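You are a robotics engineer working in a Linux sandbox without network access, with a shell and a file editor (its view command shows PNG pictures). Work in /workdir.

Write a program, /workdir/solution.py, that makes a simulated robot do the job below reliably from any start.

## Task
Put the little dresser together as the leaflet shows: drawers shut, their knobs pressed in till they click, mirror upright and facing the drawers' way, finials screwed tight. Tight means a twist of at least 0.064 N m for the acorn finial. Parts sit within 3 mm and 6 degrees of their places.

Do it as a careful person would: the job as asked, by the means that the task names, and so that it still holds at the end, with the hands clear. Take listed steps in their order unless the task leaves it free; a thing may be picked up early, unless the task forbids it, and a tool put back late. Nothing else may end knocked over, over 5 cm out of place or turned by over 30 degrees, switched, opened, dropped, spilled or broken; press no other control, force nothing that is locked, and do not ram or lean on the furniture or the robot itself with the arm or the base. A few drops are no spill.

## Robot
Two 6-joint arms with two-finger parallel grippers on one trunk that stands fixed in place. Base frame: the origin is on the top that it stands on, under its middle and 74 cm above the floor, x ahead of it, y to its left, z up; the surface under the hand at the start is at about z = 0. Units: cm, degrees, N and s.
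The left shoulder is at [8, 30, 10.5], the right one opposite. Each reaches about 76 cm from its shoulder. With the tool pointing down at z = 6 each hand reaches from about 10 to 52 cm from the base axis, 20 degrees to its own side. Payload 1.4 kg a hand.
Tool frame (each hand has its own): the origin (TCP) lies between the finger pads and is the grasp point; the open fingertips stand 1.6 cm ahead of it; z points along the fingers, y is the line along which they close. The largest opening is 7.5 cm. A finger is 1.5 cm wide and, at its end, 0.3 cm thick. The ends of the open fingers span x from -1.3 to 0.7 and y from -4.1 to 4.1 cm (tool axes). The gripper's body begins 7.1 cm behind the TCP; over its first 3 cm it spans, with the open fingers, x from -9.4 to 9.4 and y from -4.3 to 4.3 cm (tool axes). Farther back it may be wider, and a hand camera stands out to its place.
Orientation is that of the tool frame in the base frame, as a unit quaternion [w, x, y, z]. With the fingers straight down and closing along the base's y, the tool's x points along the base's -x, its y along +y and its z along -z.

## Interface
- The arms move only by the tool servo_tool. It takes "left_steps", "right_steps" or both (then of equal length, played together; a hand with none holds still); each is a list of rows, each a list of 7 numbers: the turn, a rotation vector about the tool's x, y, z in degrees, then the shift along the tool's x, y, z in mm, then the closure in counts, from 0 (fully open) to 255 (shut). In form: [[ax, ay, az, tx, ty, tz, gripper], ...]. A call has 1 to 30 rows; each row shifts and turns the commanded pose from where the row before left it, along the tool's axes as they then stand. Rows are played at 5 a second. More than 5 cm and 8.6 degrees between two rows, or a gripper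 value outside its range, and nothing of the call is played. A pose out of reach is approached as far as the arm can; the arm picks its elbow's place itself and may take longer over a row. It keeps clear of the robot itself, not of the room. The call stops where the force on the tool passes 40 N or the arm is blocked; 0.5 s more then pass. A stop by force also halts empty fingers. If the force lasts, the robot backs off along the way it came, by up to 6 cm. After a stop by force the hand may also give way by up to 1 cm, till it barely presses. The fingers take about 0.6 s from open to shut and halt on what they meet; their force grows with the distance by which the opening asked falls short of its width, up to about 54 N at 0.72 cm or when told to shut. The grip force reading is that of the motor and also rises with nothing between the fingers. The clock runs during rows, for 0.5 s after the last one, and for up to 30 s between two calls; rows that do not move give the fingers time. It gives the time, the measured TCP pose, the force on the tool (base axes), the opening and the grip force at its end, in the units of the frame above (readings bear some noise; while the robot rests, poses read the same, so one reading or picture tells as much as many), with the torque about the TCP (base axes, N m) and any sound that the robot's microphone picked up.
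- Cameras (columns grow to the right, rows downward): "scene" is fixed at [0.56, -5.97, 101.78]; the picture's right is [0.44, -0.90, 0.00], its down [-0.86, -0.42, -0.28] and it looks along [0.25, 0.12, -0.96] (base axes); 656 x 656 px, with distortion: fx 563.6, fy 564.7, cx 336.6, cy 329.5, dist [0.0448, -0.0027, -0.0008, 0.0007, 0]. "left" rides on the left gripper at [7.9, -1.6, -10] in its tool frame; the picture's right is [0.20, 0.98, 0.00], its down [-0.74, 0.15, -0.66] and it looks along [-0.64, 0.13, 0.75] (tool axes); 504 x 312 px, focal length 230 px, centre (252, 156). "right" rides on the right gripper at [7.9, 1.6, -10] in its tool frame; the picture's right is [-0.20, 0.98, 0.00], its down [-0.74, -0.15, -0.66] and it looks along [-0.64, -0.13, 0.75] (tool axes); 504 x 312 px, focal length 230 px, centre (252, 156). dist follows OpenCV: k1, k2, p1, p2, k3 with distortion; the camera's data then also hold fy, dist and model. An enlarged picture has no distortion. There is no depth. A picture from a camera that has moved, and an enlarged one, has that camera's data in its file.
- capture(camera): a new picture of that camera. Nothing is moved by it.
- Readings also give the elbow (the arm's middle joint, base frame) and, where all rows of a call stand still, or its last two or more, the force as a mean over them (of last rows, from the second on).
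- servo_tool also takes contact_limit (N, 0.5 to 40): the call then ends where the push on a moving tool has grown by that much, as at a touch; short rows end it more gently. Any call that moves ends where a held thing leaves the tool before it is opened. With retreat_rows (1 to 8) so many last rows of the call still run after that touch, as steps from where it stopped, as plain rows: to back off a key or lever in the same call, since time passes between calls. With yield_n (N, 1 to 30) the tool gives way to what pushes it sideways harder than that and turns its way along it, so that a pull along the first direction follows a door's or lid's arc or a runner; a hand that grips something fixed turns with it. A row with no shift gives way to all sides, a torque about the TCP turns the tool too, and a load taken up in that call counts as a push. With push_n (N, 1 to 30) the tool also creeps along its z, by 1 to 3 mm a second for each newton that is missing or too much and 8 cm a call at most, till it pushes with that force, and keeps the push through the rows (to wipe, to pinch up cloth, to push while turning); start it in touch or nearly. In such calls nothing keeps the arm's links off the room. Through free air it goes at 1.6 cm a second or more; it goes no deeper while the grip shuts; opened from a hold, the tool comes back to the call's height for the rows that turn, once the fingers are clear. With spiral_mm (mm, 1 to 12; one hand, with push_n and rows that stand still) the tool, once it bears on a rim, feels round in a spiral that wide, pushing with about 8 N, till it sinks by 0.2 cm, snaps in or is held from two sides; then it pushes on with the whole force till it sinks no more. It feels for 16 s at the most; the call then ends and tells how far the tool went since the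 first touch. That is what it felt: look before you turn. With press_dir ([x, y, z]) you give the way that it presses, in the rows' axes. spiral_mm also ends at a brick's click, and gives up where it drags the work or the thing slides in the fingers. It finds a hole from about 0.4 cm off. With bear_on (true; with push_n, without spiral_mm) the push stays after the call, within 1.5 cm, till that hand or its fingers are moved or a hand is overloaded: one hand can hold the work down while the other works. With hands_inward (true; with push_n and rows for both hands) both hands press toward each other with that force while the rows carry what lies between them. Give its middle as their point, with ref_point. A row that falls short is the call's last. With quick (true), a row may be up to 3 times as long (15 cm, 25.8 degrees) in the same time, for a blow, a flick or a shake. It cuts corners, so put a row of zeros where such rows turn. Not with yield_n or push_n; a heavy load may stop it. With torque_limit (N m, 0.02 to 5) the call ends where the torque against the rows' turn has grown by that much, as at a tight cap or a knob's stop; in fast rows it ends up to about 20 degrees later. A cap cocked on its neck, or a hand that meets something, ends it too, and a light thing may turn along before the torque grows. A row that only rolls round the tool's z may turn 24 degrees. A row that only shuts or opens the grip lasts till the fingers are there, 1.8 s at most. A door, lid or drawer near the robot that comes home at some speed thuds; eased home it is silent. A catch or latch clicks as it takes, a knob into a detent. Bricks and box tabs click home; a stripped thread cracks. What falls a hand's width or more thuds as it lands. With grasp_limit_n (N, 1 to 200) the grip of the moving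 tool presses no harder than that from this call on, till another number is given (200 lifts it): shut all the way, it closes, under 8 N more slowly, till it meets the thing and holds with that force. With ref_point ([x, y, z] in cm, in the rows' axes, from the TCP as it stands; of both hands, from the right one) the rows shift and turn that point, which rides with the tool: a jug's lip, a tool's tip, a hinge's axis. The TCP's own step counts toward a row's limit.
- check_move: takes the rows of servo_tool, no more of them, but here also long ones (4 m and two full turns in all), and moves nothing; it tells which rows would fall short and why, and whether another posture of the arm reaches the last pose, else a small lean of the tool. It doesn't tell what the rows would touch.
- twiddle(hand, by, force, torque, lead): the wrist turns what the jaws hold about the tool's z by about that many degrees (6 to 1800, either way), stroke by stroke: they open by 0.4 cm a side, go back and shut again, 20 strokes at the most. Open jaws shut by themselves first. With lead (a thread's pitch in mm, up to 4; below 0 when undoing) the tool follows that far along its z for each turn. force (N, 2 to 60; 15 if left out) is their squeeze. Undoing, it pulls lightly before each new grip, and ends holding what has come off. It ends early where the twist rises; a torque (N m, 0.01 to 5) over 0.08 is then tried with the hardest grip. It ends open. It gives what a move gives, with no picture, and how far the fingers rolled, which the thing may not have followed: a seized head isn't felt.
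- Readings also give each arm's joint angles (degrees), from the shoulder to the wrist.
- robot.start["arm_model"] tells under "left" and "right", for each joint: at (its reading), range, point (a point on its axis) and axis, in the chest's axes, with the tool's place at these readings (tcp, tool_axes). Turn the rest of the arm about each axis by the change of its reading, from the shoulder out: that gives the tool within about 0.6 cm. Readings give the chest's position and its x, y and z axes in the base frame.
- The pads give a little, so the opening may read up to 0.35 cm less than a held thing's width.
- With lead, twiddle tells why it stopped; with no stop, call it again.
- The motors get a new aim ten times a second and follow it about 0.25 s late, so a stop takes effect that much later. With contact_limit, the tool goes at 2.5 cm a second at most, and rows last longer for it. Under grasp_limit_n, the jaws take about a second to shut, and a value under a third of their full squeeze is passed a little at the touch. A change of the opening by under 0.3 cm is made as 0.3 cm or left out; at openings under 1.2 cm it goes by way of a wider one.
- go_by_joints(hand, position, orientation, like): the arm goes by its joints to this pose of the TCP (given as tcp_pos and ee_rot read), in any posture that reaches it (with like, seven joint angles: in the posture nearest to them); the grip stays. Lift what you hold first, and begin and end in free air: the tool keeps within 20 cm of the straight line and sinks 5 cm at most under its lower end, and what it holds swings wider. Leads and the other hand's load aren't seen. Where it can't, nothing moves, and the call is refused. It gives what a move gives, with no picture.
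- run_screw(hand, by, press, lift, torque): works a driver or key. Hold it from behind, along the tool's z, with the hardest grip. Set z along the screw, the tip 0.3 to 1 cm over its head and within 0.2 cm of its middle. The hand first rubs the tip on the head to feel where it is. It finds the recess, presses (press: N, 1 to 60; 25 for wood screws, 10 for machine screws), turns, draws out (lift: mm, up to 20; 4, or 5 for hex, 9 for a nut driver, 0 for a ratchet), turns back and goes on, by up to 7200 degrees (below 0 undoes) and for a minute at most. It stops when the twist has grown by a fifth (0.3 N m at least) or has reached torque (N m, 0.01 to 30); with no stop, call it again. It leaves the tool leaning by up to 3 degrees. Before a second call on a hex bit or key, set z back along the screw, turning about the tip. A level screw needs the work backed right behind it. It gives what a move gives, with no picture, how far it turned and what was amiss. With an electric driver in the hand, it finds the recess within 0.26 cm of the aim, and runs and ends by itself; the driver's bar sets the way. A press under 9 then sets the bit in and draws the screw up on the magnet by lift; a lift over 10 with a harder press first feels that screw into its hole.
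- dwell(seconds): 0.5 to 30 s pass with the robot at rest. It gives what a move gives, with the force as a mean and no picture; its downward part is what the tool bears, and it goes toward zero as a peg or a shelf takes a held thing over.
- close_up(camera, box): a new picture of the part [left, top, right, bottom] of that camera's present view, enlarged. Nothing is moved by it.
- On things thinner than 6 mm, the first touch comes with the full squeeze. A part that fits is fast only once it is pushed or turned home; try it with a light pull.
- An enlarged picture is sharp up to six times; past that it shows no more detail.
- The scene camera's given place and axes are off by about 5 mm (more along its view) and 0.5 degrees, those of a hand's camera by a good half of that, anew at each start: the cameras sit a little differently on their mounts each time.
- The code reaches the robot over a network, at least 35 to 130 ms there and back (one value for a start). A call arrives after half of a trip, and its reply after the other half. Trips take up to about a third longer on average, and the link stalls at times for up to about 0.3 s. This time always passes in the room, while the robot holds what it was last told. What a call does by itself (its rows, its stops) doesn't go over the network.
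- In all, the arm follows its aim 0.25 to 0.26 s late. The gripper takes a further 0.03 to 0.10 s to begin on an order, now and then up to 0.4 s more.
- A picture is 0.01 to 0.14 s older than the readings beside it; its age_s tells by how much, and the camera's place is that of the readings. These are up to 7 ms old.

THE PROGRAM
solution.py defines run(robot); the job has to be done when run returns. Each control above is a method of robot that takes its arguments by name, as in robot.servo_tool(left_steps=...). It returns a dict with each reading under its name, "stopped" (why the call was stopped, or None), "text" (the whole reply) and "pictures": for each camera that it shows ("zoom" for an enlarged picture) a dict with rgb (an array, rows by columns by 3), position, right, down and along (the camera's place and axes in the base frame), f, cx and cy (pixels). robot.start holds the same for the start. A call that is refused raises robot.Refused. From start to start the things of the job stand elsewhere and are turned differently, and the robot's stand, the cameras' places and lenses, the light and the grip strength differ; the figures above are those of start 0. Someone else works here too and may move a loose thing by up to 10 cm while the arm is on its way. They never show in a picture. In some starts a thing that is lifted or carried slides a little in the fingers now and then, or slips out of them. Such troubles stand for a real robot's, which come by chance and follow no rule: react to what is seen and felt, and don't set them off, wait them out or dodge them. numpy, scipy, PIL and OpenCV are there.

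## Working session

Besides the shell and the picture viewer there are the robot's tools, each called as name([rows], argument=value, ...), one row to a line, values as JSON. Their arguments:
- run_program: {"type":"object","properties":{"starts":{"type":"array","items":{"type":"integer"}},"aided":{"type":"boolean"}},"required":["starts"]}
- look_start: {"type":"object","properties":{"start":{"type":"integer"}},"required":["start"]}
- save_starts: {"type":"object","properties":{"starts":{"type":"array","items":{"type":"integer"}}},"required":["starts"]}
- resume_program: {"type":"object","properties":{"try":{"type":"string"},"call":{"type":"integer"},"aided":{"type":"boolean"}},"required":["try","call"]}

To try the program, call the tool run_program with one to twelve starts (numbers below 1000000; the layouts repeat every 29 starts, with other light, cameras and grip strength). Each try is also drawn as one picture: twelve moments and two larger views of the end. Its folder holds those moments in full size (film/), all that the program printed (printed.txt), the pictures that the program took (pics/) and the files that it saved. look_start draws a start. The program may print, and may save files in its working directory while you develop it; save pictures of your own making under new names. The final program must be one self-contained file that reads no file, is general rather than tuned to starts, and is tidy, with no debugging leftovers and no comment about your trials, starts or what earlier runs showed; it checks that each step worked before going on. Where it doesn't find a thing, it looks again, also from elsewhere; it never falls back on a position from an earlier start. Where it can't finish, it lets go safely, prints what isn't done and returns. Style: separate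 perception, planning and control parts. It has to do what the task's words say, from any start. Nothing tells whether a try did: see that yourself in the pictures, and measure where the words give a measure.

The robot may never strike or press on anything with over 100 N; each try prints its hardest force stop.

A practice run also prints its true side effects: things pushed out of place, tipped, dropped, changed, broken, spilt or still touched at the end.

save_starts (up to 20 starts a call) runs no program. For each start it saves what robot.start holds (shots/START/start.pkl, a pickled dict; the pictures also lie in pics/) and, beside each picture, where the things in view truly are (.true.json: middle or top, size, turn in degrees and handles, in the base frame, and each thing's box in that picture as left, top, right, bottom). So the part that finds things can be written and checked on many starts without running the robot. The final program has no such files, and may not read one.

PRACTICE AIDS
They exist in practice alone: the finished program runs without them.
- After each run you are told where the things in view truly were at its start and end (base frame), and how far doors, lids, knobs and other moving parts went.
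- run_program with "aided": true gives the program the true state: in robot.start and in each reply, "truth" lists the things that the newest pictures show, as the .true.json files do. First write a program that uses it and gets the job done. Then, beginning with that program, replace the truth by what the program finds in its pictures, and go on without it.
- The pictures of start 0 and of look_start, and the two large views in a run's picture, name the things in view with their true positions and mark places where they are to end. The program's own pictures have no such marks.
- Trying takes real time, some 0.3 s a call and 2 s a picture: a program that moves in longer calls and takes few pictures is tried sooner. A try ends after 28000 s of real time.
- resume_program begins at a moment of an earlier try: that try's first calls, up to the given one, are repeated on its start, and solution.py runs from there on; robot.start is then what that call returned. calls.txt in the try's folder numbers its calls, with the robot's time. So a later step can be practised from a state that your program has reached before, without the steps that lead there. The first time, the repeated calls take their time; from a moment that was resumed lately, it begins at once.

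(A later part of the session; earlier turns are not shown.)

```bash
cd /workdir; cat src/40_plan.py
```

```text
# ======================================================================================================
# Planning: kinematics, clearances and paths
# ======================================================================================================

DOWN = pose(axes=np.diag([-1.0, 1.0, -1.0]))
JOINTS = [0, 1, 3, 4, 5, 6]
SQUARE = np.array([0.0, 0.0, 90.0, 90.0, 90.0, 0.0])
JOINT_AXES = np.array([EZ, EY, EY, EY, EX, EZ])
STIFFNESS = np.radians([80.0, 80.0, 80.0, 10.0, 10.0, 10.0])
ELBOW_RANGE = (-68.0, 75.0)
OPEN, PAD_GIVE = 7.5, 0.35
MAST = np.array([((-9, -5.5, 0), (5.3, 5.5, 12)), ((-30, -3, 12), (0.5, 3, 90))], float)
FINGERTIP = np.array([-0.1, 0.0, 1.7])


def tool_at(position, heading, tilt=0.0):
    """Tool pose with the fingers down, then raised by tilt toward heading. The camera is on the other side."""
    return pose(position) @ turn(EZ, heading) @ turn(EY, -tilt) @ DOWN


class Kinematics:
    """One arm. Joint angles are counted from the square posture, about the axes JOINT_AXES.

    Stops bound what is commanded. Limits bound what is planned; they keep the elbow from stretching out or folding up."""

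    def __init__(self, model, chest):
        at, points, axes = (np.array(model[key], float)[JOINTS] for key in ('at', 'point', 'axis'))
        motion, self.points, self.signs = np.eye(4), np.zeros((6, 3)), np.zeros(6)
        for i in range(6):
            self.points[i] = apply(motion, points[i]) + chest
            self.signs[i] = np.sign(motion[:3, :3] @ axes[i] @ JOINT_AXES[i])
            motion = motion @ turn_about(points[i], axes[i], SQUARE[i] - at[i])
        self.points[:, 1] = self.points[0, 1]
        self.points[4, 0] = self.points[5, 0] = self.points[3, 0]
        self.tool = pose(apply(motion, model['tcp']) + chest) @ DOWN
        self.tool[1, 3] = self.points[0, 1]
        self.stops = np.sort((np.array(model['range'], float)[JOINTS] - SQUARE[:, None]) * self.signs[:, None], 1)
        self.limits = self.stops.copy()
        self.limits[2], self.stops[2] = ELBOW_RANGE, np.add(ELBOW_RANGE, (-5, 1))

    def from_readings(self, angles):
        return (np.array(angles, float)[JOINTS] - SQUARE) * self.signs

    def links(self, joints):
        """For postures (n by 6), the motion of each link from the square posture (n by 6 by 4 by 4)."""
        joints = np.radians(np.atleast_2d(joints))
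        steps = np.tile(np.eye(4), (len(joints), 6, 1, 1))
        for i, axis in enumerate(JOINT_AXES.argmax(1)):
            a, b = (axis + 1) % 3, (axis + 2) % 3
            steps[:, i, a, a] = steps[:, i, b, b] = np.cos(joints[:, i])
            steps[:, i, b, a], steps[:, i, a, b] = np.sin(joints[:, i]), -np.sin(joints[:, i])
            steps[:, i, :3, 3] = self.points[i] - steps[:, i, :3, :3] @ self.points[i]
            if i:
                steps[:, i] = steps[:, i - 1] @ steps[:, i]
        return steps

    def forward(self, joints):
        tools = self.links(joints)[:, 5] @ self.tool
        return tools if np.ndim(joints) > 1 else tools[0]

    def jacobian(self, joints):
        """Shift (cm) and turn (radians) of the tool, in base axes, for each degree of each joint."""
        links = self.links(joints)[0]
        axes = np.einsum('iab,ib->ia', links[:, :3, :3], JOINT_AXES)
        points = np.einsum('iab,ib->ia', links[:, :3, :3], self.points) + links[:, :3, 3]
        return np.radians(np.c_[np.cross(axes, (links[5] @ self.tool)[:3, 3] - points), axes].T)

    def bending(self, joints, force, point=np.zeros(3)):
        """The lead of each joint that makes a point of the tool press with a force (N, base axes), for n postures."""
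        links = self.links(joints)
        axes = np.einsum('niab,ib->nia', links[..., :3, :3], JOINT_AXES)
        points = np.einsum('niab,ib->nia', links[..., :3, :3], self.points) + links[..., :3, 3]
        levers = (links[:, 5] @ self.tool @ pose(point))[:, None, :3, 3] - points
        return np.cross(axes, levers) @ force / 100 / STIFFNESS

    def solve(self, tools):
        """The posture for each tool pose, whatever the joint limits; NaN where it is too far."""
        base, shoulder, elbow, pitch, wrist = self.points[:5]
        motion = np.asarray(tools) @ inverse(self.tool)
        centre = motion[..., :3, :3] @ wrist + motion[..., :3, 3] - base
        azimuth = np.arctan2(centre[..., 1], centre[..., 0])
        cos, sin = np.cos(azimuth)[..., None], np.sin(azimuth)[..., None]
        row_x = cos * motion[..., 0, :3] + sin * motion[..., 1, :3]
        row_y = cos * motion[..., 1, :3] - sin * motion[..., 0, :3]
        slope = np.arctan2(row_x[..., 2], motion[..., 2, 2])
        drop = pitch[2] - wrist[2]
        out = np.hypot(centre[..., 0], centre[..., 1]) + drop * np.sin(slope) - (shoulder - base)[0]
        up = centre[..., 2] + drop * np.cos(slope) - (shoulder - base)[2]
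        upper, fore = norm(elbow - shoulder), norm(pitch - elbow)
        bend = (out ** 2 + up ** 2 - upper ** 2 - fore ** 2) / (2 * upper * fore)
        bend = np.arccos(np.where(np.abs(bend) < 1, bend, np.nan))
        lean = np.arctan2(out, up) - np.arctan2(fore * np.sin(bend), upper + fore * np.cos(bend))
        bend = bend - np.arctan2((pitch - elbow)[0], (pitch - elbow)[2])
        return wrap(np.degrees(np.stack([azimuth, lean, bend, slope - lean - bend, -np.arcsin(np.clip(row_y[..., 2], -1, 1)),
                                         np.arctan2(row_y[..., 0], row_y[..., 1])], -1)))

    def nearest(self, tools, offset=0.0):
        """Postures within the joint limits for some tool poses. Where need be, the tool leans to keep its place."""
        tools = np.array(tools)
        for _ in range(4):
            wanted = self.solve(tools)
            joints = np.clip(wanted, self.limits[:, 0] + offset + 1.5, self.limits[:, 1] + offset - 1.5)
            if not (np.abs(joints - wanted) > 0.1).any():
                break
            tools[:, :3, :3] = self.forward(joints)[:, :3, :3]
        return joints

    def slack(self, joints):
        """Degrees left to the nearest joint limit, or till the wrist comes over the arm's base; below zero if impossible."""
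        upper, fore, drop = np.diff(self.points[1:5], axis=0)
        slopes = np.radians(np.cumsum(joints[..., 1:4], -1))
        out = self.points[1, 0] - self.points[0, 0] + sum(link[0] * np.cos(slopes[..., i]) + link[2] * np.sin(slopes[..., i])
                                                          for i, link in enumerate((upper, fore, drop)))
        room = np.minimum(np.minimum(joints - self.limits[:, 0], self.limits[:, 1] - joints).min(-1), 3 * (out - 4))
        return np.where(np.isnan(room), -99.0, room)


def beads(start, end, count, radius):
    return np.c_[np.linspace(start, end, count), np.full(count, radius)]


def finger_beads(gap):
    """Spheres that fill both fingers, in the tool's frame."""
    rows = []
    for z, back, count, thick in ((1.45, -0.7, 4, 0.32), (0.9, -1.25, 4, 0.42), (0.3, -1.85, 5, 0.52), (-0.4, -2.5, 5, 0.64),
                                  (-1.2, -3.2, 5, 0.85), (-2.1, -4.1, 5, 1.2), (-3.2, -5.3, 5, 1.7), (-4.7, -8.2, 6, 2.3)):
        for side in (-1, 1):
            y = side * (gap + thick) / 2
            rows.append(beads((0.65 - thick / 2, y, z), (back + thick / 3, y, z), count, thick / 2))
    return np.vstack(rows)


def gripper_beads(gap, camera_y):
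    """Spheres that fill the gripper's body and its camera, in the tool's frame."""
    width = max(3.1, gap / 2 + 1.4)
    return np.vstack([beads((-0.5, y, -6.6), (-8.3, y, -6.6), 5, 1.45) for y in np.linspace(-width, width, 5)]
                     + [beads((-4.4, 0, -10), (-4.4, 0, -13), 2, 3.6), beads((-8.4, 0, -9.5), (-8.4, 0, -9.5), 1, 2.2),
                        beads((0, 0.3 * camera_y, -11.5), (6.5, camera_y, -11.2), 5, 1.1),
                        beads((8.7, 1.1 * camera_y, -10.9), (8.7, 1.1 * camera_y, -10.9), 1, 2.1)])


def moved_beads(frames, spheres):
    """Spheres (m by 4) carried by frames (n by 4 by 4), as n by m by 4."""
    result = np.empty((len(frames), len(spheres), 4))
    result[..., :3] = spheres[:, :3] @ frames[:, :3, :3].transpose(0, 2, 1) + frames[:, None, :3, 3]
    result[..., 3] = spheres[:, 3]
    return result


def bead_gaps(a, b):
    """Least gap between two sets of spheres, for each of n postures."""
    squares = np.sum(a[..., :3] ** 2, -1)[..., :, None] + np.sum(b[..., :3] ** 2, -1)[..., None, :]
    apart = np.sqrt(np.maximum(squares - 2 * a[..., :3] @ np.swapaxes(b[..., :3], -1, -2), 0))
    return ((apart - b[..., None, :, 3]).min(-1) - a[..., 3]).min(-1)


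def box_gaps(spheres, obstacles, horizon=2.5):
    """Least gap between spheres (n by m by 4) and the obstacles, each a pose with boxes (k by low, high by 3)."""
    centres, radii = np.ascontiguousarray(spheres[..., :3].reshape(-1, 3).T), spheres[..., 3].ravel()
    gaps, reach = np.full(len(radii), horizon), radii + horizon
    for frame, boxes in obstacles:
        local = frame[:3, :3].T @ centres - (frame[:3, 3] @ frame[:3, :3])[:, None]
        low, high = boxes[:, 0].T[..., None], boxes[:, 1].T[..., None]
        near = np.flatnonzero(np.maximum(low.min(1) - local, local - high.max(1)).max(0) < reach)
        if len(near):
            beyond = np.maximum(low - local[:, None, near], local[:, None, near] - high)
            apart = np.sqrt(np.sum(np.maximum(beyond, 0) ** 2, 0)) + np.minimum(beyond.max(0), 0)
            gaps[near] = np.minimum(gaps[near], apart.min(0) - radii[near])
    return gaps.reshape(spheres.shape[:2]).min(1, initial=horizon)


class Body:
    """The room that one arm takes up."""

    def __init__(self, kinematics, camera_y):
        self.kinematics, self.camera_y = kinematics, camera_y
        base, shoulder, elbow, pitch, wrist = kinematics.points[:5]
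        self.parts = [(0, np.vstack([beads(base - 4 * EZ, base - EZ, 2, 3.9), beads(shoulder - 2 * EY, shoulder + 2 * EY, 2, 3.9)])),
                      (1, beads(shoulder + 5 * EZ, elbow - 4 * EZ, 6, 3.7)),
                      (2, np.vstack([beads(elbow, elbow + (3, 0, 5), 2, 5.2), beads(elbow + (8, 0, 6), pitch, 6, 3.8)])),
                      (3, np.vstack([beads(wrist + 4.5 * EX, wrist + 7.3 * EX, 2, 3.8), beads(wrist, pitch + (4, 0, -2), 2, 3.8)]))]

    def spheres(self, joints, gap):
        """Spheres of the arm, of the gripper's body and of the fingers, and the tool's poses."""
        links = self.kinematics.links(joints)
        tools = links[:, 5] @ self.kinematics.tool
        arm = np.concatenate([moved_beads(links[:, link], spheres) for link, spheres in self.parts], 1)
        return arm, moved_beads(tools, gripper_beads(gap, self.camera_y)), moved_beads(tools, finger_beads(gap)), tools


class Room:
    """What one arm has to keep clear of, for a given opening and load.

    The robot guards itself by its readings, which lie offsets from the truth; guarded are the spheres that it sees.
    It also minds the commanded posture, which is another one where the fingertips are to press with a force."""

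    def __init__(self, body, obstacles, others, gap, load, touchable, offsets, guarded):
        self.body, self.obstacles, self.others, self.gap, self.load = body, obstacles, others, gap, load
        self.touchable, self.offsets, self.guarded, self.force = touchable, offsets, guarded, None

    def clearance(self, joints):
        """Least gap for each posture. The arm and the gripper's body are asked for more than fingers and load."""
        joints = np.atleast_2d(joints)
        readings = joints - self.offsets.at(self.body.kinematics.forward(joints))
        slack = self.body.kinematics.slack(readings)
        result = np.minimum(slack, -1.0)
        valid = slack >= 0
        if valid.any():
            arm, gripper, fingers, tools = self.body.spheres(joints[valid], self.gap)
            if self.load is not None:
                fingers = np.concatenate([fingers, moved_beads(tools, self.load)], 1)
            hand, bulk = np.concatenate([gripper, fingers[:, ::3]], 1), np.concatenate([arm[:, 4:], gripper], 1)
            result[valid] = np.min([box_gaps(bulk, self.obstacles + self.touchable) - 0.3, box_gaps(fingers, self.obstacles),
                                    bead_gaps(hand, arm[:, :10]) + 0.3,
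                                    bead_gaps(np.concatenate([arm, hand], 1), self.others) - 0.3], 0)
            valid &= result > 0
        if valid.any():
            read = readings[valid]
            result[valid] = np.minimum(result[valid], self._guard(read))
            if self.force is not None:
                result[valid] = np.minimum(result[valid], self._guard(read + self.body.kinematics.bending(read, self.force, FINGERTIP)))
        return result

    def _guard(self, readings):
        """The clearance that is left before the robot cuts a move short for its own sake."""
        arm, gripper = self.body.spheres(readings, self.gap)[:2]
        both = np.concatenate([arm, gripper], 1)
        gaps = np.minimum(bead_gaps(both, self.guarded) - 0.5, box_gaps(both, [(np.eye(4), MAST)]) - 0.3)
        return np.minimum(1.0 + 1.5 * gaps, 3 * (bead_gaps(gripper, arm[:, :10]) - 0.9))

    def roughly(self, joints):
        """A quick upper limit to the clearance, from the far corners of the gripper alone."""
        corners = np.array([(0, 0, 1.3, 0.3), (8.7, self.body.camera_y, -10.9, 2.0), (-8.3, 0, -6.6, 1.4), (-4.4, 0, -19, 3.5)])
        spheres = moved_beads(self.body.kinematics.forward(joints), corners)
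        return np.minimum(box_gaps(spheres, self.obstacles), bead_gaps(spheres, self.others[::2]))

    def between(self, a, b, step=1.2):
        """Postures on the straight way through joint space, about a step (cm) apart."""
        count = int(np.abs(b - a) @ [0.8, 0.8, 0.6, 0.5, 0.35, 0.2] / step / 1.4) + 2
        return np.linspace(a, b, count)

    def passable(self, a, b, margin):
        postures = self.between(a, b)
        return all(len(part) == 0 or self.clearance(part).min() >= margin for part in (postures[3::6], postures))

    def path(self, start, goal, margin):
        """Postures that lead from start to goal by straight moves with a margin all round, or None."""
        lines = []
        for end in (start, goal):
            way_out = self.way_out(end, margin)
            if way_out is None:
                return None
            lines.append([end] + list(self._line(end, np.linspace(0, 1, int(norm(way_out) + 1.99))[1:, None] * way_out)))
        middle = self._search(lines[0][-1], lines[1][-1], margin - 0.05)
        return None if middle is None else lines[0][:-1] + middle + lines[1][-2::-1]

    def _line(self, joints, shifts):
        kinematics = self.body.kinematics
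        tools = np.tile(kinematics.forward(joints), (len(shifts), 1, 1))
        tools[:, :3, 3] += shifts
        return kinematics.nearest(tools, self.offsets.at(tools))

    def way_out(self, joints, margin, least=0.0, sideways=True):
        """A short straight shift of the tool from a tight place to one with the margin, or None."""
        here = self.clearance(joints)[0]
        if here >= margin and not least:
            return np.zeros(3)
        back = -self.body.kinematics.forward(joints)[:3, 2]
        directions = [back, EZ, unit(back + EZ)] + [unit(EZ * up + flat(0, 0, 0, a)[:3, 0]) for up in (1, 0) for a in range(0, 360, 45)]
        lengths, best = np.arange(0.5, 9, 0.5), (np.inf, None)
        for index, direction in enumerate(directions):
            if index == 3 and (best[0] < 8 or not sideways):
                break
            gaps = self.clearance(self._line(joints, lengths[:, None] * direction))
            free = (gaps >= margin) & (lengths >= least)
            if free.any():
                end = int(np.argmax(free))
                cost = np.sum(np.maximum(margin - gaps[:end], 0)) + 30 * max(0, min(here, 0.5) - gaps[:end + 1].min())
                if cost < best[0]:
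                    best = cost, direction * lengths[end]
        return best[1]

    def retreat(self, joints, least):
        """The shift that draws the fingers off a thing, backward or upward."""
        backs = (self.way_out(joints, margin, least, False) for margin in (1.6, 0.8, 0.1))
        return next((back for back in backs if back is not None), -4 * self.body.kinematics.forward(joints)[:3, 2])

    def _search(self, start, goal, margin):
        if self.passable(start, goal, margin):
            return [start, goal]
        detours = [[self._line(end, [rise * EZ])[0] for end in (start, goal)] for rise in (4, 8, 12, 17)]
        detours += [[end + share * np.array([0, -14, -12, -10, 0, 0]) for end in (start, goal)] for share in (0.5, 1.0)]
        for first, second in detours + list(itertools.product(*zip(*detours[1::2]))):
            way = [start, first, second, goal]
            if self.clearance([first, second]).min() >= margin and all(self.passable(a, b, margin) for a, b in zip(way, way[1:])):
                return self._shortened(way, margin)
        random = np.random.default_rng(0)
        low = np.minimum(start, goal) - [25, 30, 30, 35, 25, 30]
        high = np.maximum(start, goal) + [25, 15, 15, 10, 25, 30]
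        trees = [[[start]], [[goal]]]
        for count in range(300):
            grown, other = trees[count % 2], trees[1 - count % 2]
            aim = random.uniform(low, high)
            branch = min(grown, key=lambda way: norm(way[-1] - aim))
            postures = self.between(branch[-1], aim)[1:]
            blocked = np.flatnonzero(self.clearance(postures) < margin + 0.1)
            reached = blocked[0] - 2 if len(blocked) else len(postures) - 1
            if reached < 0:
                continue
            grown.append(branch + [postures[reached]])
            partner = min(other, key=lambda way: norm(way[-1] - postures[reached]))
            if self.passable(postures[reached], partner[-1], margin):
                way = grown[-1] + partner[::-1]
                return self._shortened(way[::-1] if count % 2 else way, margin)
        return None

    def _shortened(self, way, margin):
        result, index = [way[0]], 0
        while index < len(way) - 1:
            index = next(k for k in range(len(way) - 1, index, -1) if k == index + 1 or self.passable(way[index], way[k], margin))
            result.append(way[index])
        return result


def paced(kinematics, way, pace):
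    """Postures, one for each row, along a way through joint space; they slow down at its corners and its ends."""
    steps = np.diff(way, axis=0)
    ways = unit(steps)
    corners = [0] + [i + 1 for i in range(len(steps) - 1) if ways[i] @ ways[i + 1] < 0.85] + [len(steps)]
    rows = []
    for first, last in zip(corners, corners[1:]):
        dense = np.vstack([way[first]] + [np.linspace(way[i], way[i + 1], 4)[1:] for i in range(first, last)])
        tools = kinematics.forward(dense)
        cosines = (np.einsum('nab,nab->n', tools[1:, :3, :3], tools[:-1, :3, :3]) - 1) / 2
        lengths = np.max([np.linalg.norm(np.diff(tools[:, :3, 3], axis=0), axis=1) / 3.2,
                          np.degrees(np.arccos(np.clip(cosines, -1, 1))) / 6.0, np.abs(np.diff(dense, axis=0)).max(1) / 6.0], 0)
        total = np.r_[0, np.cumsum(lengths + 1e-9)]
        times = np.linspace(0, 1, int(total[-1] / pace) + 3)[1:]
        marks = total[-1] * (0.3 * times + 0.7 * times ** 2 * (3 - 2 * times))
        rows += list(np.column_stack([np.interp(marks, total, column) for column in dense.T]))
    return np.array(rows)
```

```bash
cd /workdir; cat src/45_planner.py
```

```text
LIFT = 3.2
REST = np.array([0.0, -28.0, 22.0, -24.0, 0.0, 0.0])

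# The table, the arms' foot plates and the wall in the base frame; what stands behind the board in its frame.
FURNITURE = np.vstack([MAST, [((-30, -90, -9), (110, 90, 0)), ((1, 20, 0), (9.5, 40, 0.5)), ((1, -40, 0), (9.5, -20, 0.5)),
                              ((-30, 45, 0), (110, 90, 90))]])
BACKDROP = np.array([((-50, 15.8, 0), (-10, 40, 11.5))]
                    + [((-12, 15.8 + step, 0), (48, 40, 2.67 * (step + 1))) for step in range(10)], float)
# The room in which the hung mirror's lower half swings, in the chest's frame.
MIRROR_SWING = np.array([((-6.7, -0.3, CHEST_TOP), (6.7, 4.5, 14.0)), ((-6.7, 0.6, 14.0), (6.7, 3.6, 17.0))])


class Choice:
    """A hand, a grip, and the part's poses when it is taken and when it is let go."""

    def __init__(self, score, hand, grip, start, end):
        self.score, self.hand, self.grip, self.start, self.end = score, hand, grip, start, end


def best_of(choices):
    return max(choices, key=lambda choice: choice.score, default=None)


class Planner:
    """Chooses grips, viewpoints and routes among the things on the bench."""

    SPARE = 1.4

    def __init__(self, bench):
        self.bench, self.hands, self.failures = bench, bench.link.hands, []

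    def failed(self, hand, tools):
        """How often things have gone wrong for a hand at about each of some poses of its tool."""
        return sum((np.linalg.norm(tools[..., :3, 3] - tool[:3, 3], axis=-1) < 2)
                   & (np.sum(tools[..., :3, :3] * tool[:3, :3], (-1, -2)) > 1 + 2 * np.cos(np.radians(14)))
                   for other, tool in self.failures if other is hand)

    def obstacles(self, without=()):
        bench, held = self.bench, [hand.load for hand in self.hands]
        found = [(np.eye(4), FURNITURE), (bench.board.pose, BACKDROP)]
        if not bench.chest.known:
            found.append((bench.board.pose, np.array([((-18, -17, 0), (18, 15, 9.5))], float)))
        if bench.mirror.parent is bench.chest and bench.mirror not in without:
            found.append((bench.chest.pose, MIRROR_SWING))
        return found + [(part.pose, part.kind.boxes) for part in bench.known() if part not in without and part not in held]

    def room(self, hand, gap=None, without=(), touchable=(), alone=False):
        """The room for a hand as it is now. With alone, it is empty and the other arm is taken to be at rest."""
        resting = np.concatenate(hand.other.body.spheres(REST[None], 4.0)[:2], 1)[0]
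        others, guarded = (resting, resting) if alone else (hand.other.bulk(), hand.other.as_read())
        load = None if alone or not hand.load else moved_beads(hand.load.local[None], hand.load.kind.beads)[0]
        return Room(hand.body, self.obstacles(tuple(without) + tuple(touchable)), others, hand.gap if gap is None else gap,
                    load, [(part.pose, part.kind.boxes) for part in touchable], hand.offsets, guarded)

    def rate(self, hand, part, grips, frames, present=False, ample=0.6, least=3.0):
        """How well each grip suits each of some poses of the part; below zero, not at all.

        Present, it lies there now. Ample is the gap wished for, least the slack needed; below zero, the tool may lean."""
        tools = np.array(frames)[None] @ np.array([grip.tool for grip in grips]).reshape(-1, 1, 4, 4)
        slack = hand.slack(tools)
        widths = np.broadcast_to(np.array([grip.width for grip in grips])[:, None], slack.shape)
        scores = np.full(slack.shape, -99.0)
        for width in np.unique(widths):
            chosen = (widths == width) & (slack > least) & (tools[..., 2, 2] < 0.1)
            if chosen.any():
                room = self.room(hand, width + self.SPARE, alone=True, without=[part] * (not present or part.kind.turned))
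                gaps = room.clearance(hand.reach(tools[chosen]))
                if present:
                    fingers = moved_beads(tools[chosen], finger_beads(width - PAD_GIVE))
                    gaps = np.minimum(gaps, box_gaps(fingers, self.obstacles([part])))
                scores[chosen] = np.where(gaps > ample / 10, 3 + 0.6 * np.minimum(gaps / ample, 1) + np.minimum(slack[chosen], 15) / 30, -99)
        far = np.linalg.norm(tools[..., :2, 3] - hand.kinematics.points[0, :2], axis=-1)
        scores -= part.kind.turned * tools[..., 2, 1] ** 2 + 0.15 * (1 + tools[..., 2, 2]) + far / 60
        return scores - 1.4 * self.failed(hand, tools)

    @staticmethod
    def spun(part, frame, lying):
        """The poses that are as good as a given one. A turned part that lies is taken from its sides."""
        if not part.kind.turned:
            return [frame]
        if not lying or abs(frame[2, 2]) > 0.9:
            return [frame @ turn(EZ, spin) for spin in range(0, 360, 15)]
        level = np.degrees(np.arctan2(frame[2, 1], frame[2, 0]))
        return [frame @ turn(EZ, level + half + lean) for half in (0, 180) for lean in (0, -15, 15, -30, 30)]

    def takings(self, hand, part, grips, start=None):
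        """Those grips with which a hand can take and lift a part where it lies, or at a start; with their scores and poses."""
        starts = self.spun(part, part.pose if start is None else start, True)
        scores = self.rate(hand, part, grips, starts, start is None)
        usable = np.flatnonzero(scores.max(1) > 0)
        lifted = self.rate(hand, part, [grips[i] for i in usable], shift(z=LIFT + 0.6) @ starts, ample=1.6, least=-2.0)
        return {grips[i]: (row.max(), starts[row.argmax()]) for i, row in zip(usable, np.minimum(scores[usable], lifted)) if row.max() > 0}

    def endings(self, hand, part, grips, ends, setting_down=False):
        """Each of the grips that suits all of some poses of a part, with its score and the last of those poses."""
        variants = [self.spun(part, end, setting_down) for end in ends]
        total = np.min([self.rate(hand, part, grips, frames) for frames in variants], 0)
        return [(grips[index], total[index, variant], variants[-1][variant]) for index, variant in zip(*np.nonzero(total > 0))]

    @staticmethod
    def paired(hand, takings, endings, liking=None):
        """Choices that join a taking with an ending. Liking rates the tool's last pose; far below zero, it rules it out."""
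        choices = [Choice(score + takings[grip][0] - grip.cost + (liking(end @ grip.tool) if liking else 0), hand, grip, takings[grip][1], end)
                   for grip, score, end in endings if grip in takings]
        return [choice for choice in choices if choice.score > -9]

    def choose(self, part, ends, hands, liking=None):
        """The best way to take a part from where it lies through other poses, if any, with one grip; or None."""
        choices = []
        for hand in hands:
            takings = self.takings(hand, part, part.kind.grips)
            endings = self.endings(hand, part, list(takings), ends) if ends else [(grip, *found) for grip, found in takings.items()]
            choices += self.paired(hand, takings, endings, liking)
        return best_of(choices)

    def pick_corner(self, hand, seat):
        """Lets that corner of a held part lead which suits the arm best."""
        def ease(lean):
            seat.lean = lean
            tool = seat.tool(seat.depth + 0.6, 1, 1)
            return hand.slack(tool) + 5 * min(room.clearance(hand.kinematics.solve(tool))[0], 1)

        room = self.room(hand, alone=True)
        seat.lean = max([seat.lean * (a, b, 1) for a in (1, -1) for b in (1, -1)], key=ease)

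    def go_on(self, hand, ends, liking=None, setting_down=False):
        """The best way for a hand to bring its load through some poses with the grip that it has; or None."""
        grip = copy.copy(hand.load.kind.grips[0])
        grip.tool, grip.width = inverse(hand.load.local), hand.gap + 0.1
        return best_of(self.paired(hand, {grip: (0, None)}, self.endings(hand, hand.load, [grip], ends, setting_down), liking))

    def drop_off(self, hand):
        """Where a hand can set its load down with the grip that it has; or None."""
        for places in self.places(hand.load):
            choice = best_of(filter(None, (self.go_on(hand, [shift(z=3) @ place, place], None, True) for place in places)))
            if choice:
                return choice.end
        return None

    def swing(self, hand, finial, gap):
        """The widest clockwise swing of a hand about a finial, as poses of the tool about the middle of its head."""
        room, head, best = self.room(hand, gap, without=[finial], alone=True), apply(finial.pose, finial.kind.head), []
        for tilt in (45, 52, 60):
            poses = np.array([turn(EZ, -spin) @ Grip(np.zeros(3), EY, -tilt, 1.0, 0, 0).tool for spin in range(0, 360, 5)])
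            joints = hand.kinematics.solve(pose(head) @ poses)
            free = (hand.slack(pose(head) @ poses) > 7) & (np.abs(joints[:, 4]) < 70)
            free[free] = room.clearance(joints[free]) > 0.3
            for start in np.flatnonzero(free & ~np.roll(free, 1)):
                best = max(best, list(np.roll(poses, -start, 0)[:np.argmin(np.roll(free, -start))]), key=len)
        return best

    def places(self, part, zones=()):
        """Lists of poses in which a part can be set down outside some zones: in its holders, then on each open spot."""
        bench, kind = self.bench, part.kind
        others = [(other.pose, other.kind.boxes) for other in bench.known() if other not in (part, bench.board)]
        spots = sorted(itertools.product((0, -6, 6, -13, 13, -20, 20, -27, 27, -33, 33), (-12.5, -7, -1, 5, 11)),
                       key=lambda spot: abs(spot[0]) + 0.6 * spot[1])
        groups = [([home for other, home, *_ in KIT if other is kind and kind is not POST], 0.5, others)]
        groups += [([shift(x, y, BOARD_TOP) @ attitude for attitude in kind.headings(45)], 2.4,
                    others + [(bench.board.pose, BOARD.boxes[1:])]) for x, y in spots]
        for homes, margin, obstacles in groups:
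            frames = bench.board.pose @ np.reshape(homes, (-1, 4, 4))
            spheres = moved_beads(frames, kind.beads)
            free = (box_gaps(spheres, obstacles) > margin) & (box_gaps(spheres, zones) > 0) & bench.support(spheres[..., :3]).all(1)
            yield [frame for frame in frames[free] if np.max(distance(frame, part.pose) / np.array([1, 20])) > 1]

    def station(self, part, ends=None, hands=(), liking=None, zones=()):
        """How to move a part to a place outside some zones, from which one of some hands can bring it to its ends; or None."""
        kind = part.kind
        here = {hand: self.takings(hand, part, kind.grips + kind.rough_grips) for hand in self.hands}
        there = {hand: self.endings(hand, part, kind.grips, ends) for hand in hands}
        for places in self.places(part, zones) if any(here.values()) else []:
            choices = []
            for place in places:
                first = best_of(choice for hand, takings in here.items() for choice in self.paired(
                    hand, takings, self.endings(hand, part, list(takings), [shift(z=3) @ place, place], True)))
                second = first and best_of(choice for hand, endings in there.items() for choice in self.paired(
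                    hand, self.takings(hand, part, list({ending[0]: 0 for ending in endings}), place), endings, liking))
                if second or first and not hands:
                    first.score += second.score if second else 0
                    choices.append(first)
            if choices:
                return best_of(choices)
        return None

    def sweep(self, part):
        """A hand, and two poses of its shut fingers that push a lying finial to where it is easier to take; or None."""
        turns = np.array([tool_at((0, 0, 0), heading, tilt) @ turn(EZ, roll) @ pose(-FINGERTIP)
                          for heading in range(0, 360, 20) for tilt in range(0, 41, 10) for roll in range(0, 360, 30)])
        best = (0, None)
        for hand, way in itertools.product(self.hands, [turn(EZ, yaw)[:3, 0] for yaw in range(0, 360, 30)]):
            track = np.c_[part.middle + np.outer(np.arange(1, 6), way), np.full(5, 0.9)]
            places = [part.middle + along * way - 0.45 * EZ for along in (-2.8, -0.8, 1.2, 3.2)]
            tools = np.array([pose(place) @ turns for place in places + [places[0] + 2 * EZ, places[2] + 2 * EZ]])
            tools, room = tools[:, hand.slack(tools).min(0) > 4], self.room(hand, 0.0, without=[part], alone=True)
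            if tools.size and box_gaps(track[None], room.obstacles)[0] > 0 and bead_gaps(track, hand.spheres()[0][:2]) > 0:
                gaps = np.array([room.clearance(joints) for joints in hand.kinematics.solve(tools)])
                scores = (gaps.min(0) > 0.15) * (1 + gaps[4:].min(0))
                if scores.max() > 0:
                    grips = sum(len(self.takings(taker, part, part.kind.grips, pose(5 * way) @ part.pose)) for taker in self.hands)
                    best = max(best, (scores.max() + np.log1p(grips), (hand, tools[[0, 3], scores.argmax()])), key=lambda entry: entry[0])
        return best[1]

    def vantage(self, hand, points, spheres=np.zeros((2, 0, 4)), **wishes):
        """A posture, clear of some spheres, from which a hand's camera sees some points; or None."""
        target, kinematics = np.mean(points, 0), hand.kinematics
        bearing = np.degrees(np.arctan2(*(target - kinematics.points[0])[1::-1]))
        turns = np.array([turn(EZ, bearing + heading) @ turn(EX, lean) @ tool_at((0, 0, 0), 0, tilt)
                          for heading in range(-120, 121, 15) for lean in (-30, 0, 30) for tilt in range(-30, 61, 15)])
        spots = apply(hand.camera.local, [far * unit((right, down, 1)) for far in (18, 22, 27, 34)
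                                          for right in (-0.5, 0, 0.5) for down in (-0.38, -0.15)])
        tools = np.repeat(turns, len(spots), 0)
        tools[:, :3, 3] = target - np.einsum('nab,mb->nma', turns[:, :3, :3], spots).reshape(-1, 3)
        joints = np.vstack([hand.posture, kinematics.solve(tools)])
        moves = np.abs(joints - hand.posture).max(1)
        return self._best_view(hand, self.room(hand), joints, 0.15 * (moves < 0.1) - moves / 300, points, spheres, **wishes)

    def brace(self, hand, seat, spheres, force, blind=2.0, across=None):
        """A posture in which a hand's shut fingers bear on the chest's top and its camera sees a seat.

        For a seat in the front, the fingers stand behind it, so that a push there cannot turn the chest."""
        chest, frontal = self.bench.chest, abs(seat.way_in[2]) < 0.5
        line = apply(inverse(chest.pose), seat.entry)[0] * frontal
        spots = [(line + aside, y, CHEST_TOP) for aside in (0, -2.5, 2.5, -5, 5, -8, 8, -10, 10) for y in (-3.5, -1.5, 0.3, 3.4, 4.5)
                 if abs(line + aside) < (10.5 if y < -1 or y > 4 else 6) and (frontal or y < -1)]
        turns = [turn(EZ, heading) @ turn(EX, lean) @ tool_at((0, 0, 0), 0, tilt) for heading in range(0, 360, 15)
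                 for lean in range(-30, 31, 10) for tilt in range(-30, 31, 10)]
        tools = np.array([chest.pose @ pose(spot) @ turned @ pose(-FINGERTIP) for spot in spots for turned in turns])
        joints = hand.kinematics.solve(tools)
        scores = -0.3 * frontal * np.repeat(np.abs(np.array(spots)[:, 0] - line), len(turns)) - 4 * (1 + tools[:, 2, 2])
        scores -= 1.4 * self.failed(hand, tools)
        scores[hand.slack(tools) < 9] = np.nan
        room = self.room(hand, 0.0, touchable=[chest])
        room.force = -force * EZ
        return self._best_view(hand, room, joints, scores, seat.landmarks(), spheres, across, seat.way_in if frontal else None, blind)

    def _best_view(self, hand, room, joints, scores, points, spheres, across=None, toward=None, blind=9.0):
        """Of some postures with their scores, the free one with the best view of some points.

        The view is better near, at right angles to the directions across and along toward. Blind is the cost of none at all."""
        points, kinematics = np.asarray(points), hand.kinematics
        room.others, room.guarded = np.vstack([room.others, spheres[0]]), np.vstack([room.guarded, spheres[1]])
        usable = (kinematics.slack(joints) > 3) & (np.abs(joints[:, 0]) < 100) & (joints[:, 1] > -35) & np.isfinite(scores)
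        usable[usable] = room.roughly(joints[usable]) > 1.8
        joints, scores = joints[usable], scores[usable]
        tools = kinematics.forward(joints)
        cameras = tools @ hand.camera.local
        rays = points.mean(0) - cameras[:, :3, 3]
        far, rays = np.linalg.norm(rays, axis=1), unit(rays)
        right, down, ahead = np.einsum('nab,nma->bnm', cameras[:, :3, :3], points - cameras[:, None, :3, 3])
        outside = (np.abs(right) > 0.8 * ahead) | (np.abs(down + 0.2 * ahead) > 0.36 * ahead)
        scores = scores - far / 14 - blind * outside.mean(1)
        scores -= 0 if across is None else 1.5 * np.sum((rays @ unit(np.atleast_2d(across)).T) ** 2, 1)
        scores += 0 if toward is None else 1.5 * rays @ unit(toward)
        order, best = np.argsort(-scores)[:1500], (-np.inf, None)
        screens, fingers = np.vstack([*hand.other.spheres(), spheres[0]]), finger_beads(room.gap)
        for batch in np.array_split(order, len(order) // 80 + 1):
            if len(batch) and scores[batch[0]] > best[0]:
                for index in batch[room.clearance(joints[batch]) > 1.6][::2]:
                    if scores[index] > best[0]:
                        hiding = np.vstack([screens, moved_beads(tools[index, None], fingers)[0]])
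                        best = max(best, (scores[index] + 2.5 * (self._seen(cameras[index, :3, 3], points, hiding) - 1), index))
        return None if best[1] is None else joints[best[1]]

    def _seen(self, eye, points, screens):
        """The share of the points that nothing hides from an eye."""
        far, rays = np.linalg.norm(points - eye, axis=1), unit(points - eye)
        standing = [part for part in self.bench.known() if part not in [hand.load for hand in self.hands]]
        return np.mean(np.minimum(cast(standing, eye, rays)[0] + 0.5, screened(screens, eye, rays)) > far)

    def work_zones(self, route):
        """The room that the chest sweeps along a route, and that the hands need round it at the end."""
        frames = [self.bench.chest.pose] + route
        return [(frame, np.array([((-12.3, -6.6, -1), (12.3, 6.6, 9))])) for frame in frames[::2]] + [
            (frames[-1], np.array([((-14.5, -17.5, -1), (14.5, 8.5, 9))]))]

    def chest_route(self):
        """Poses that lead the chest, clear of the kit, to where both arms can work on it; none if it is there."""
        bench, board = self.bench, self.bench.board.pose
        local = inverse(board) @ bench.chest.pose
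        now = np.r_[local[:2, 3], yaw_of(local)]
        ahead = float(np.clip(apply(inverse(board), (35, board[1, 3], 0))[1], -3, 7))
        outline = np.array([(x, y, 1.5, 0) for x in np.linspace(-11.4, 11.4, 17) for y in np.linspace(-5.7, 5.7, 9)
                            if abs(x) > 11 or abs(y) > 5.5])
        obstacles = [(part.pose, part.kind.boxes) for part in bench.known() if bench.board in part.chain()]

        def frames(states):
            return np.array([board @ flat(x, y, BOARD_TOP, yaw) for x, y, yaw in states])

        def leg(a, b):
            return list(np.linspace(a, b, int(max(norm(b[:2] - a[:2]) / 0.7, abs(b[2] - a[2]) / 4)) + 2)[1:])

        def cramped(states):
            return 10 * np.sum(1.2 - box_gaps(moved_beads(frames(states), outline), obstacles, 1.2))

        def unhandy(state):
            return 0.3 * abs(state[0]) + cramped([state])

        goal = min((np.array([x, ahead, 0.0]) for x in (0, -1, -2, -3)), key=unhandy)
        if abs(now[2]) < 6 and abs(now[0] - goal[0]) < 2 and -0.8 < now[1] - goal[1] < 2 and unhandy(now) < unhandy(goal) + 1.5:
            return []
        routes = []
        for yaw in {0.0, 360.0 * np.sign(now[2]) * (abs(now[2]) > 140)}:
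            for x, y in itertools.product((-3, -1.5, 0, 1.5), (-3, 0, 3)):
                for share in (0.0, 0.4):
                    marks = [now, np.r_[x, y, now[2] + share * (yaw - now[2]) / 2], np.r_[x, y, yaw - share * (yaw - now[2]) / 2],
                             np.r_[goal[:2], yaw]]
                    routes.append(sum((leg(a, b) for a, b in zip(marks, marks[1:])), []))
            routes.append(leg(now, np.r_[goal[:2], yaw]))
        return list(frames(min(routes, key=lambda states: len(states) + 2 * cramped(states[::2]))))

    def drag(self, route):
        """The hand and grip that can lead the chest farthest along a route, with the poses that it reaches."""
        chest, best = self.bench.chest, (0, None)
        grips = [grip for grip in chest.kind.grips if grip.tool[2, 2] < -0.999 and grip.tool[2, 3] > 9.3]
        for hand, grip in itertools.product(self.hands, grips):
            tools = np.array([chest.pose] + route) @ grip.tool
            gaps = self.room(hand, grip.width + self.SPARE, without=[chest], alone=True).clearance(hand.kinematics.solve(tools))
            slack = hand.slack(tools)
            count = int(np.argmin(np.r_[(gaps > 1.0) & (slack > 5), False])) - 1
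            score = count + min(gaps[:count + 1].min(initial=9), 3) / 6 + min(slack[:count + 1].min(initial=40), 40) / 80
            if count > 0 and score > best[0]:
                best = score, Choice(score, hand, grip, chest.pose, route[:count])
        return best[1]
```

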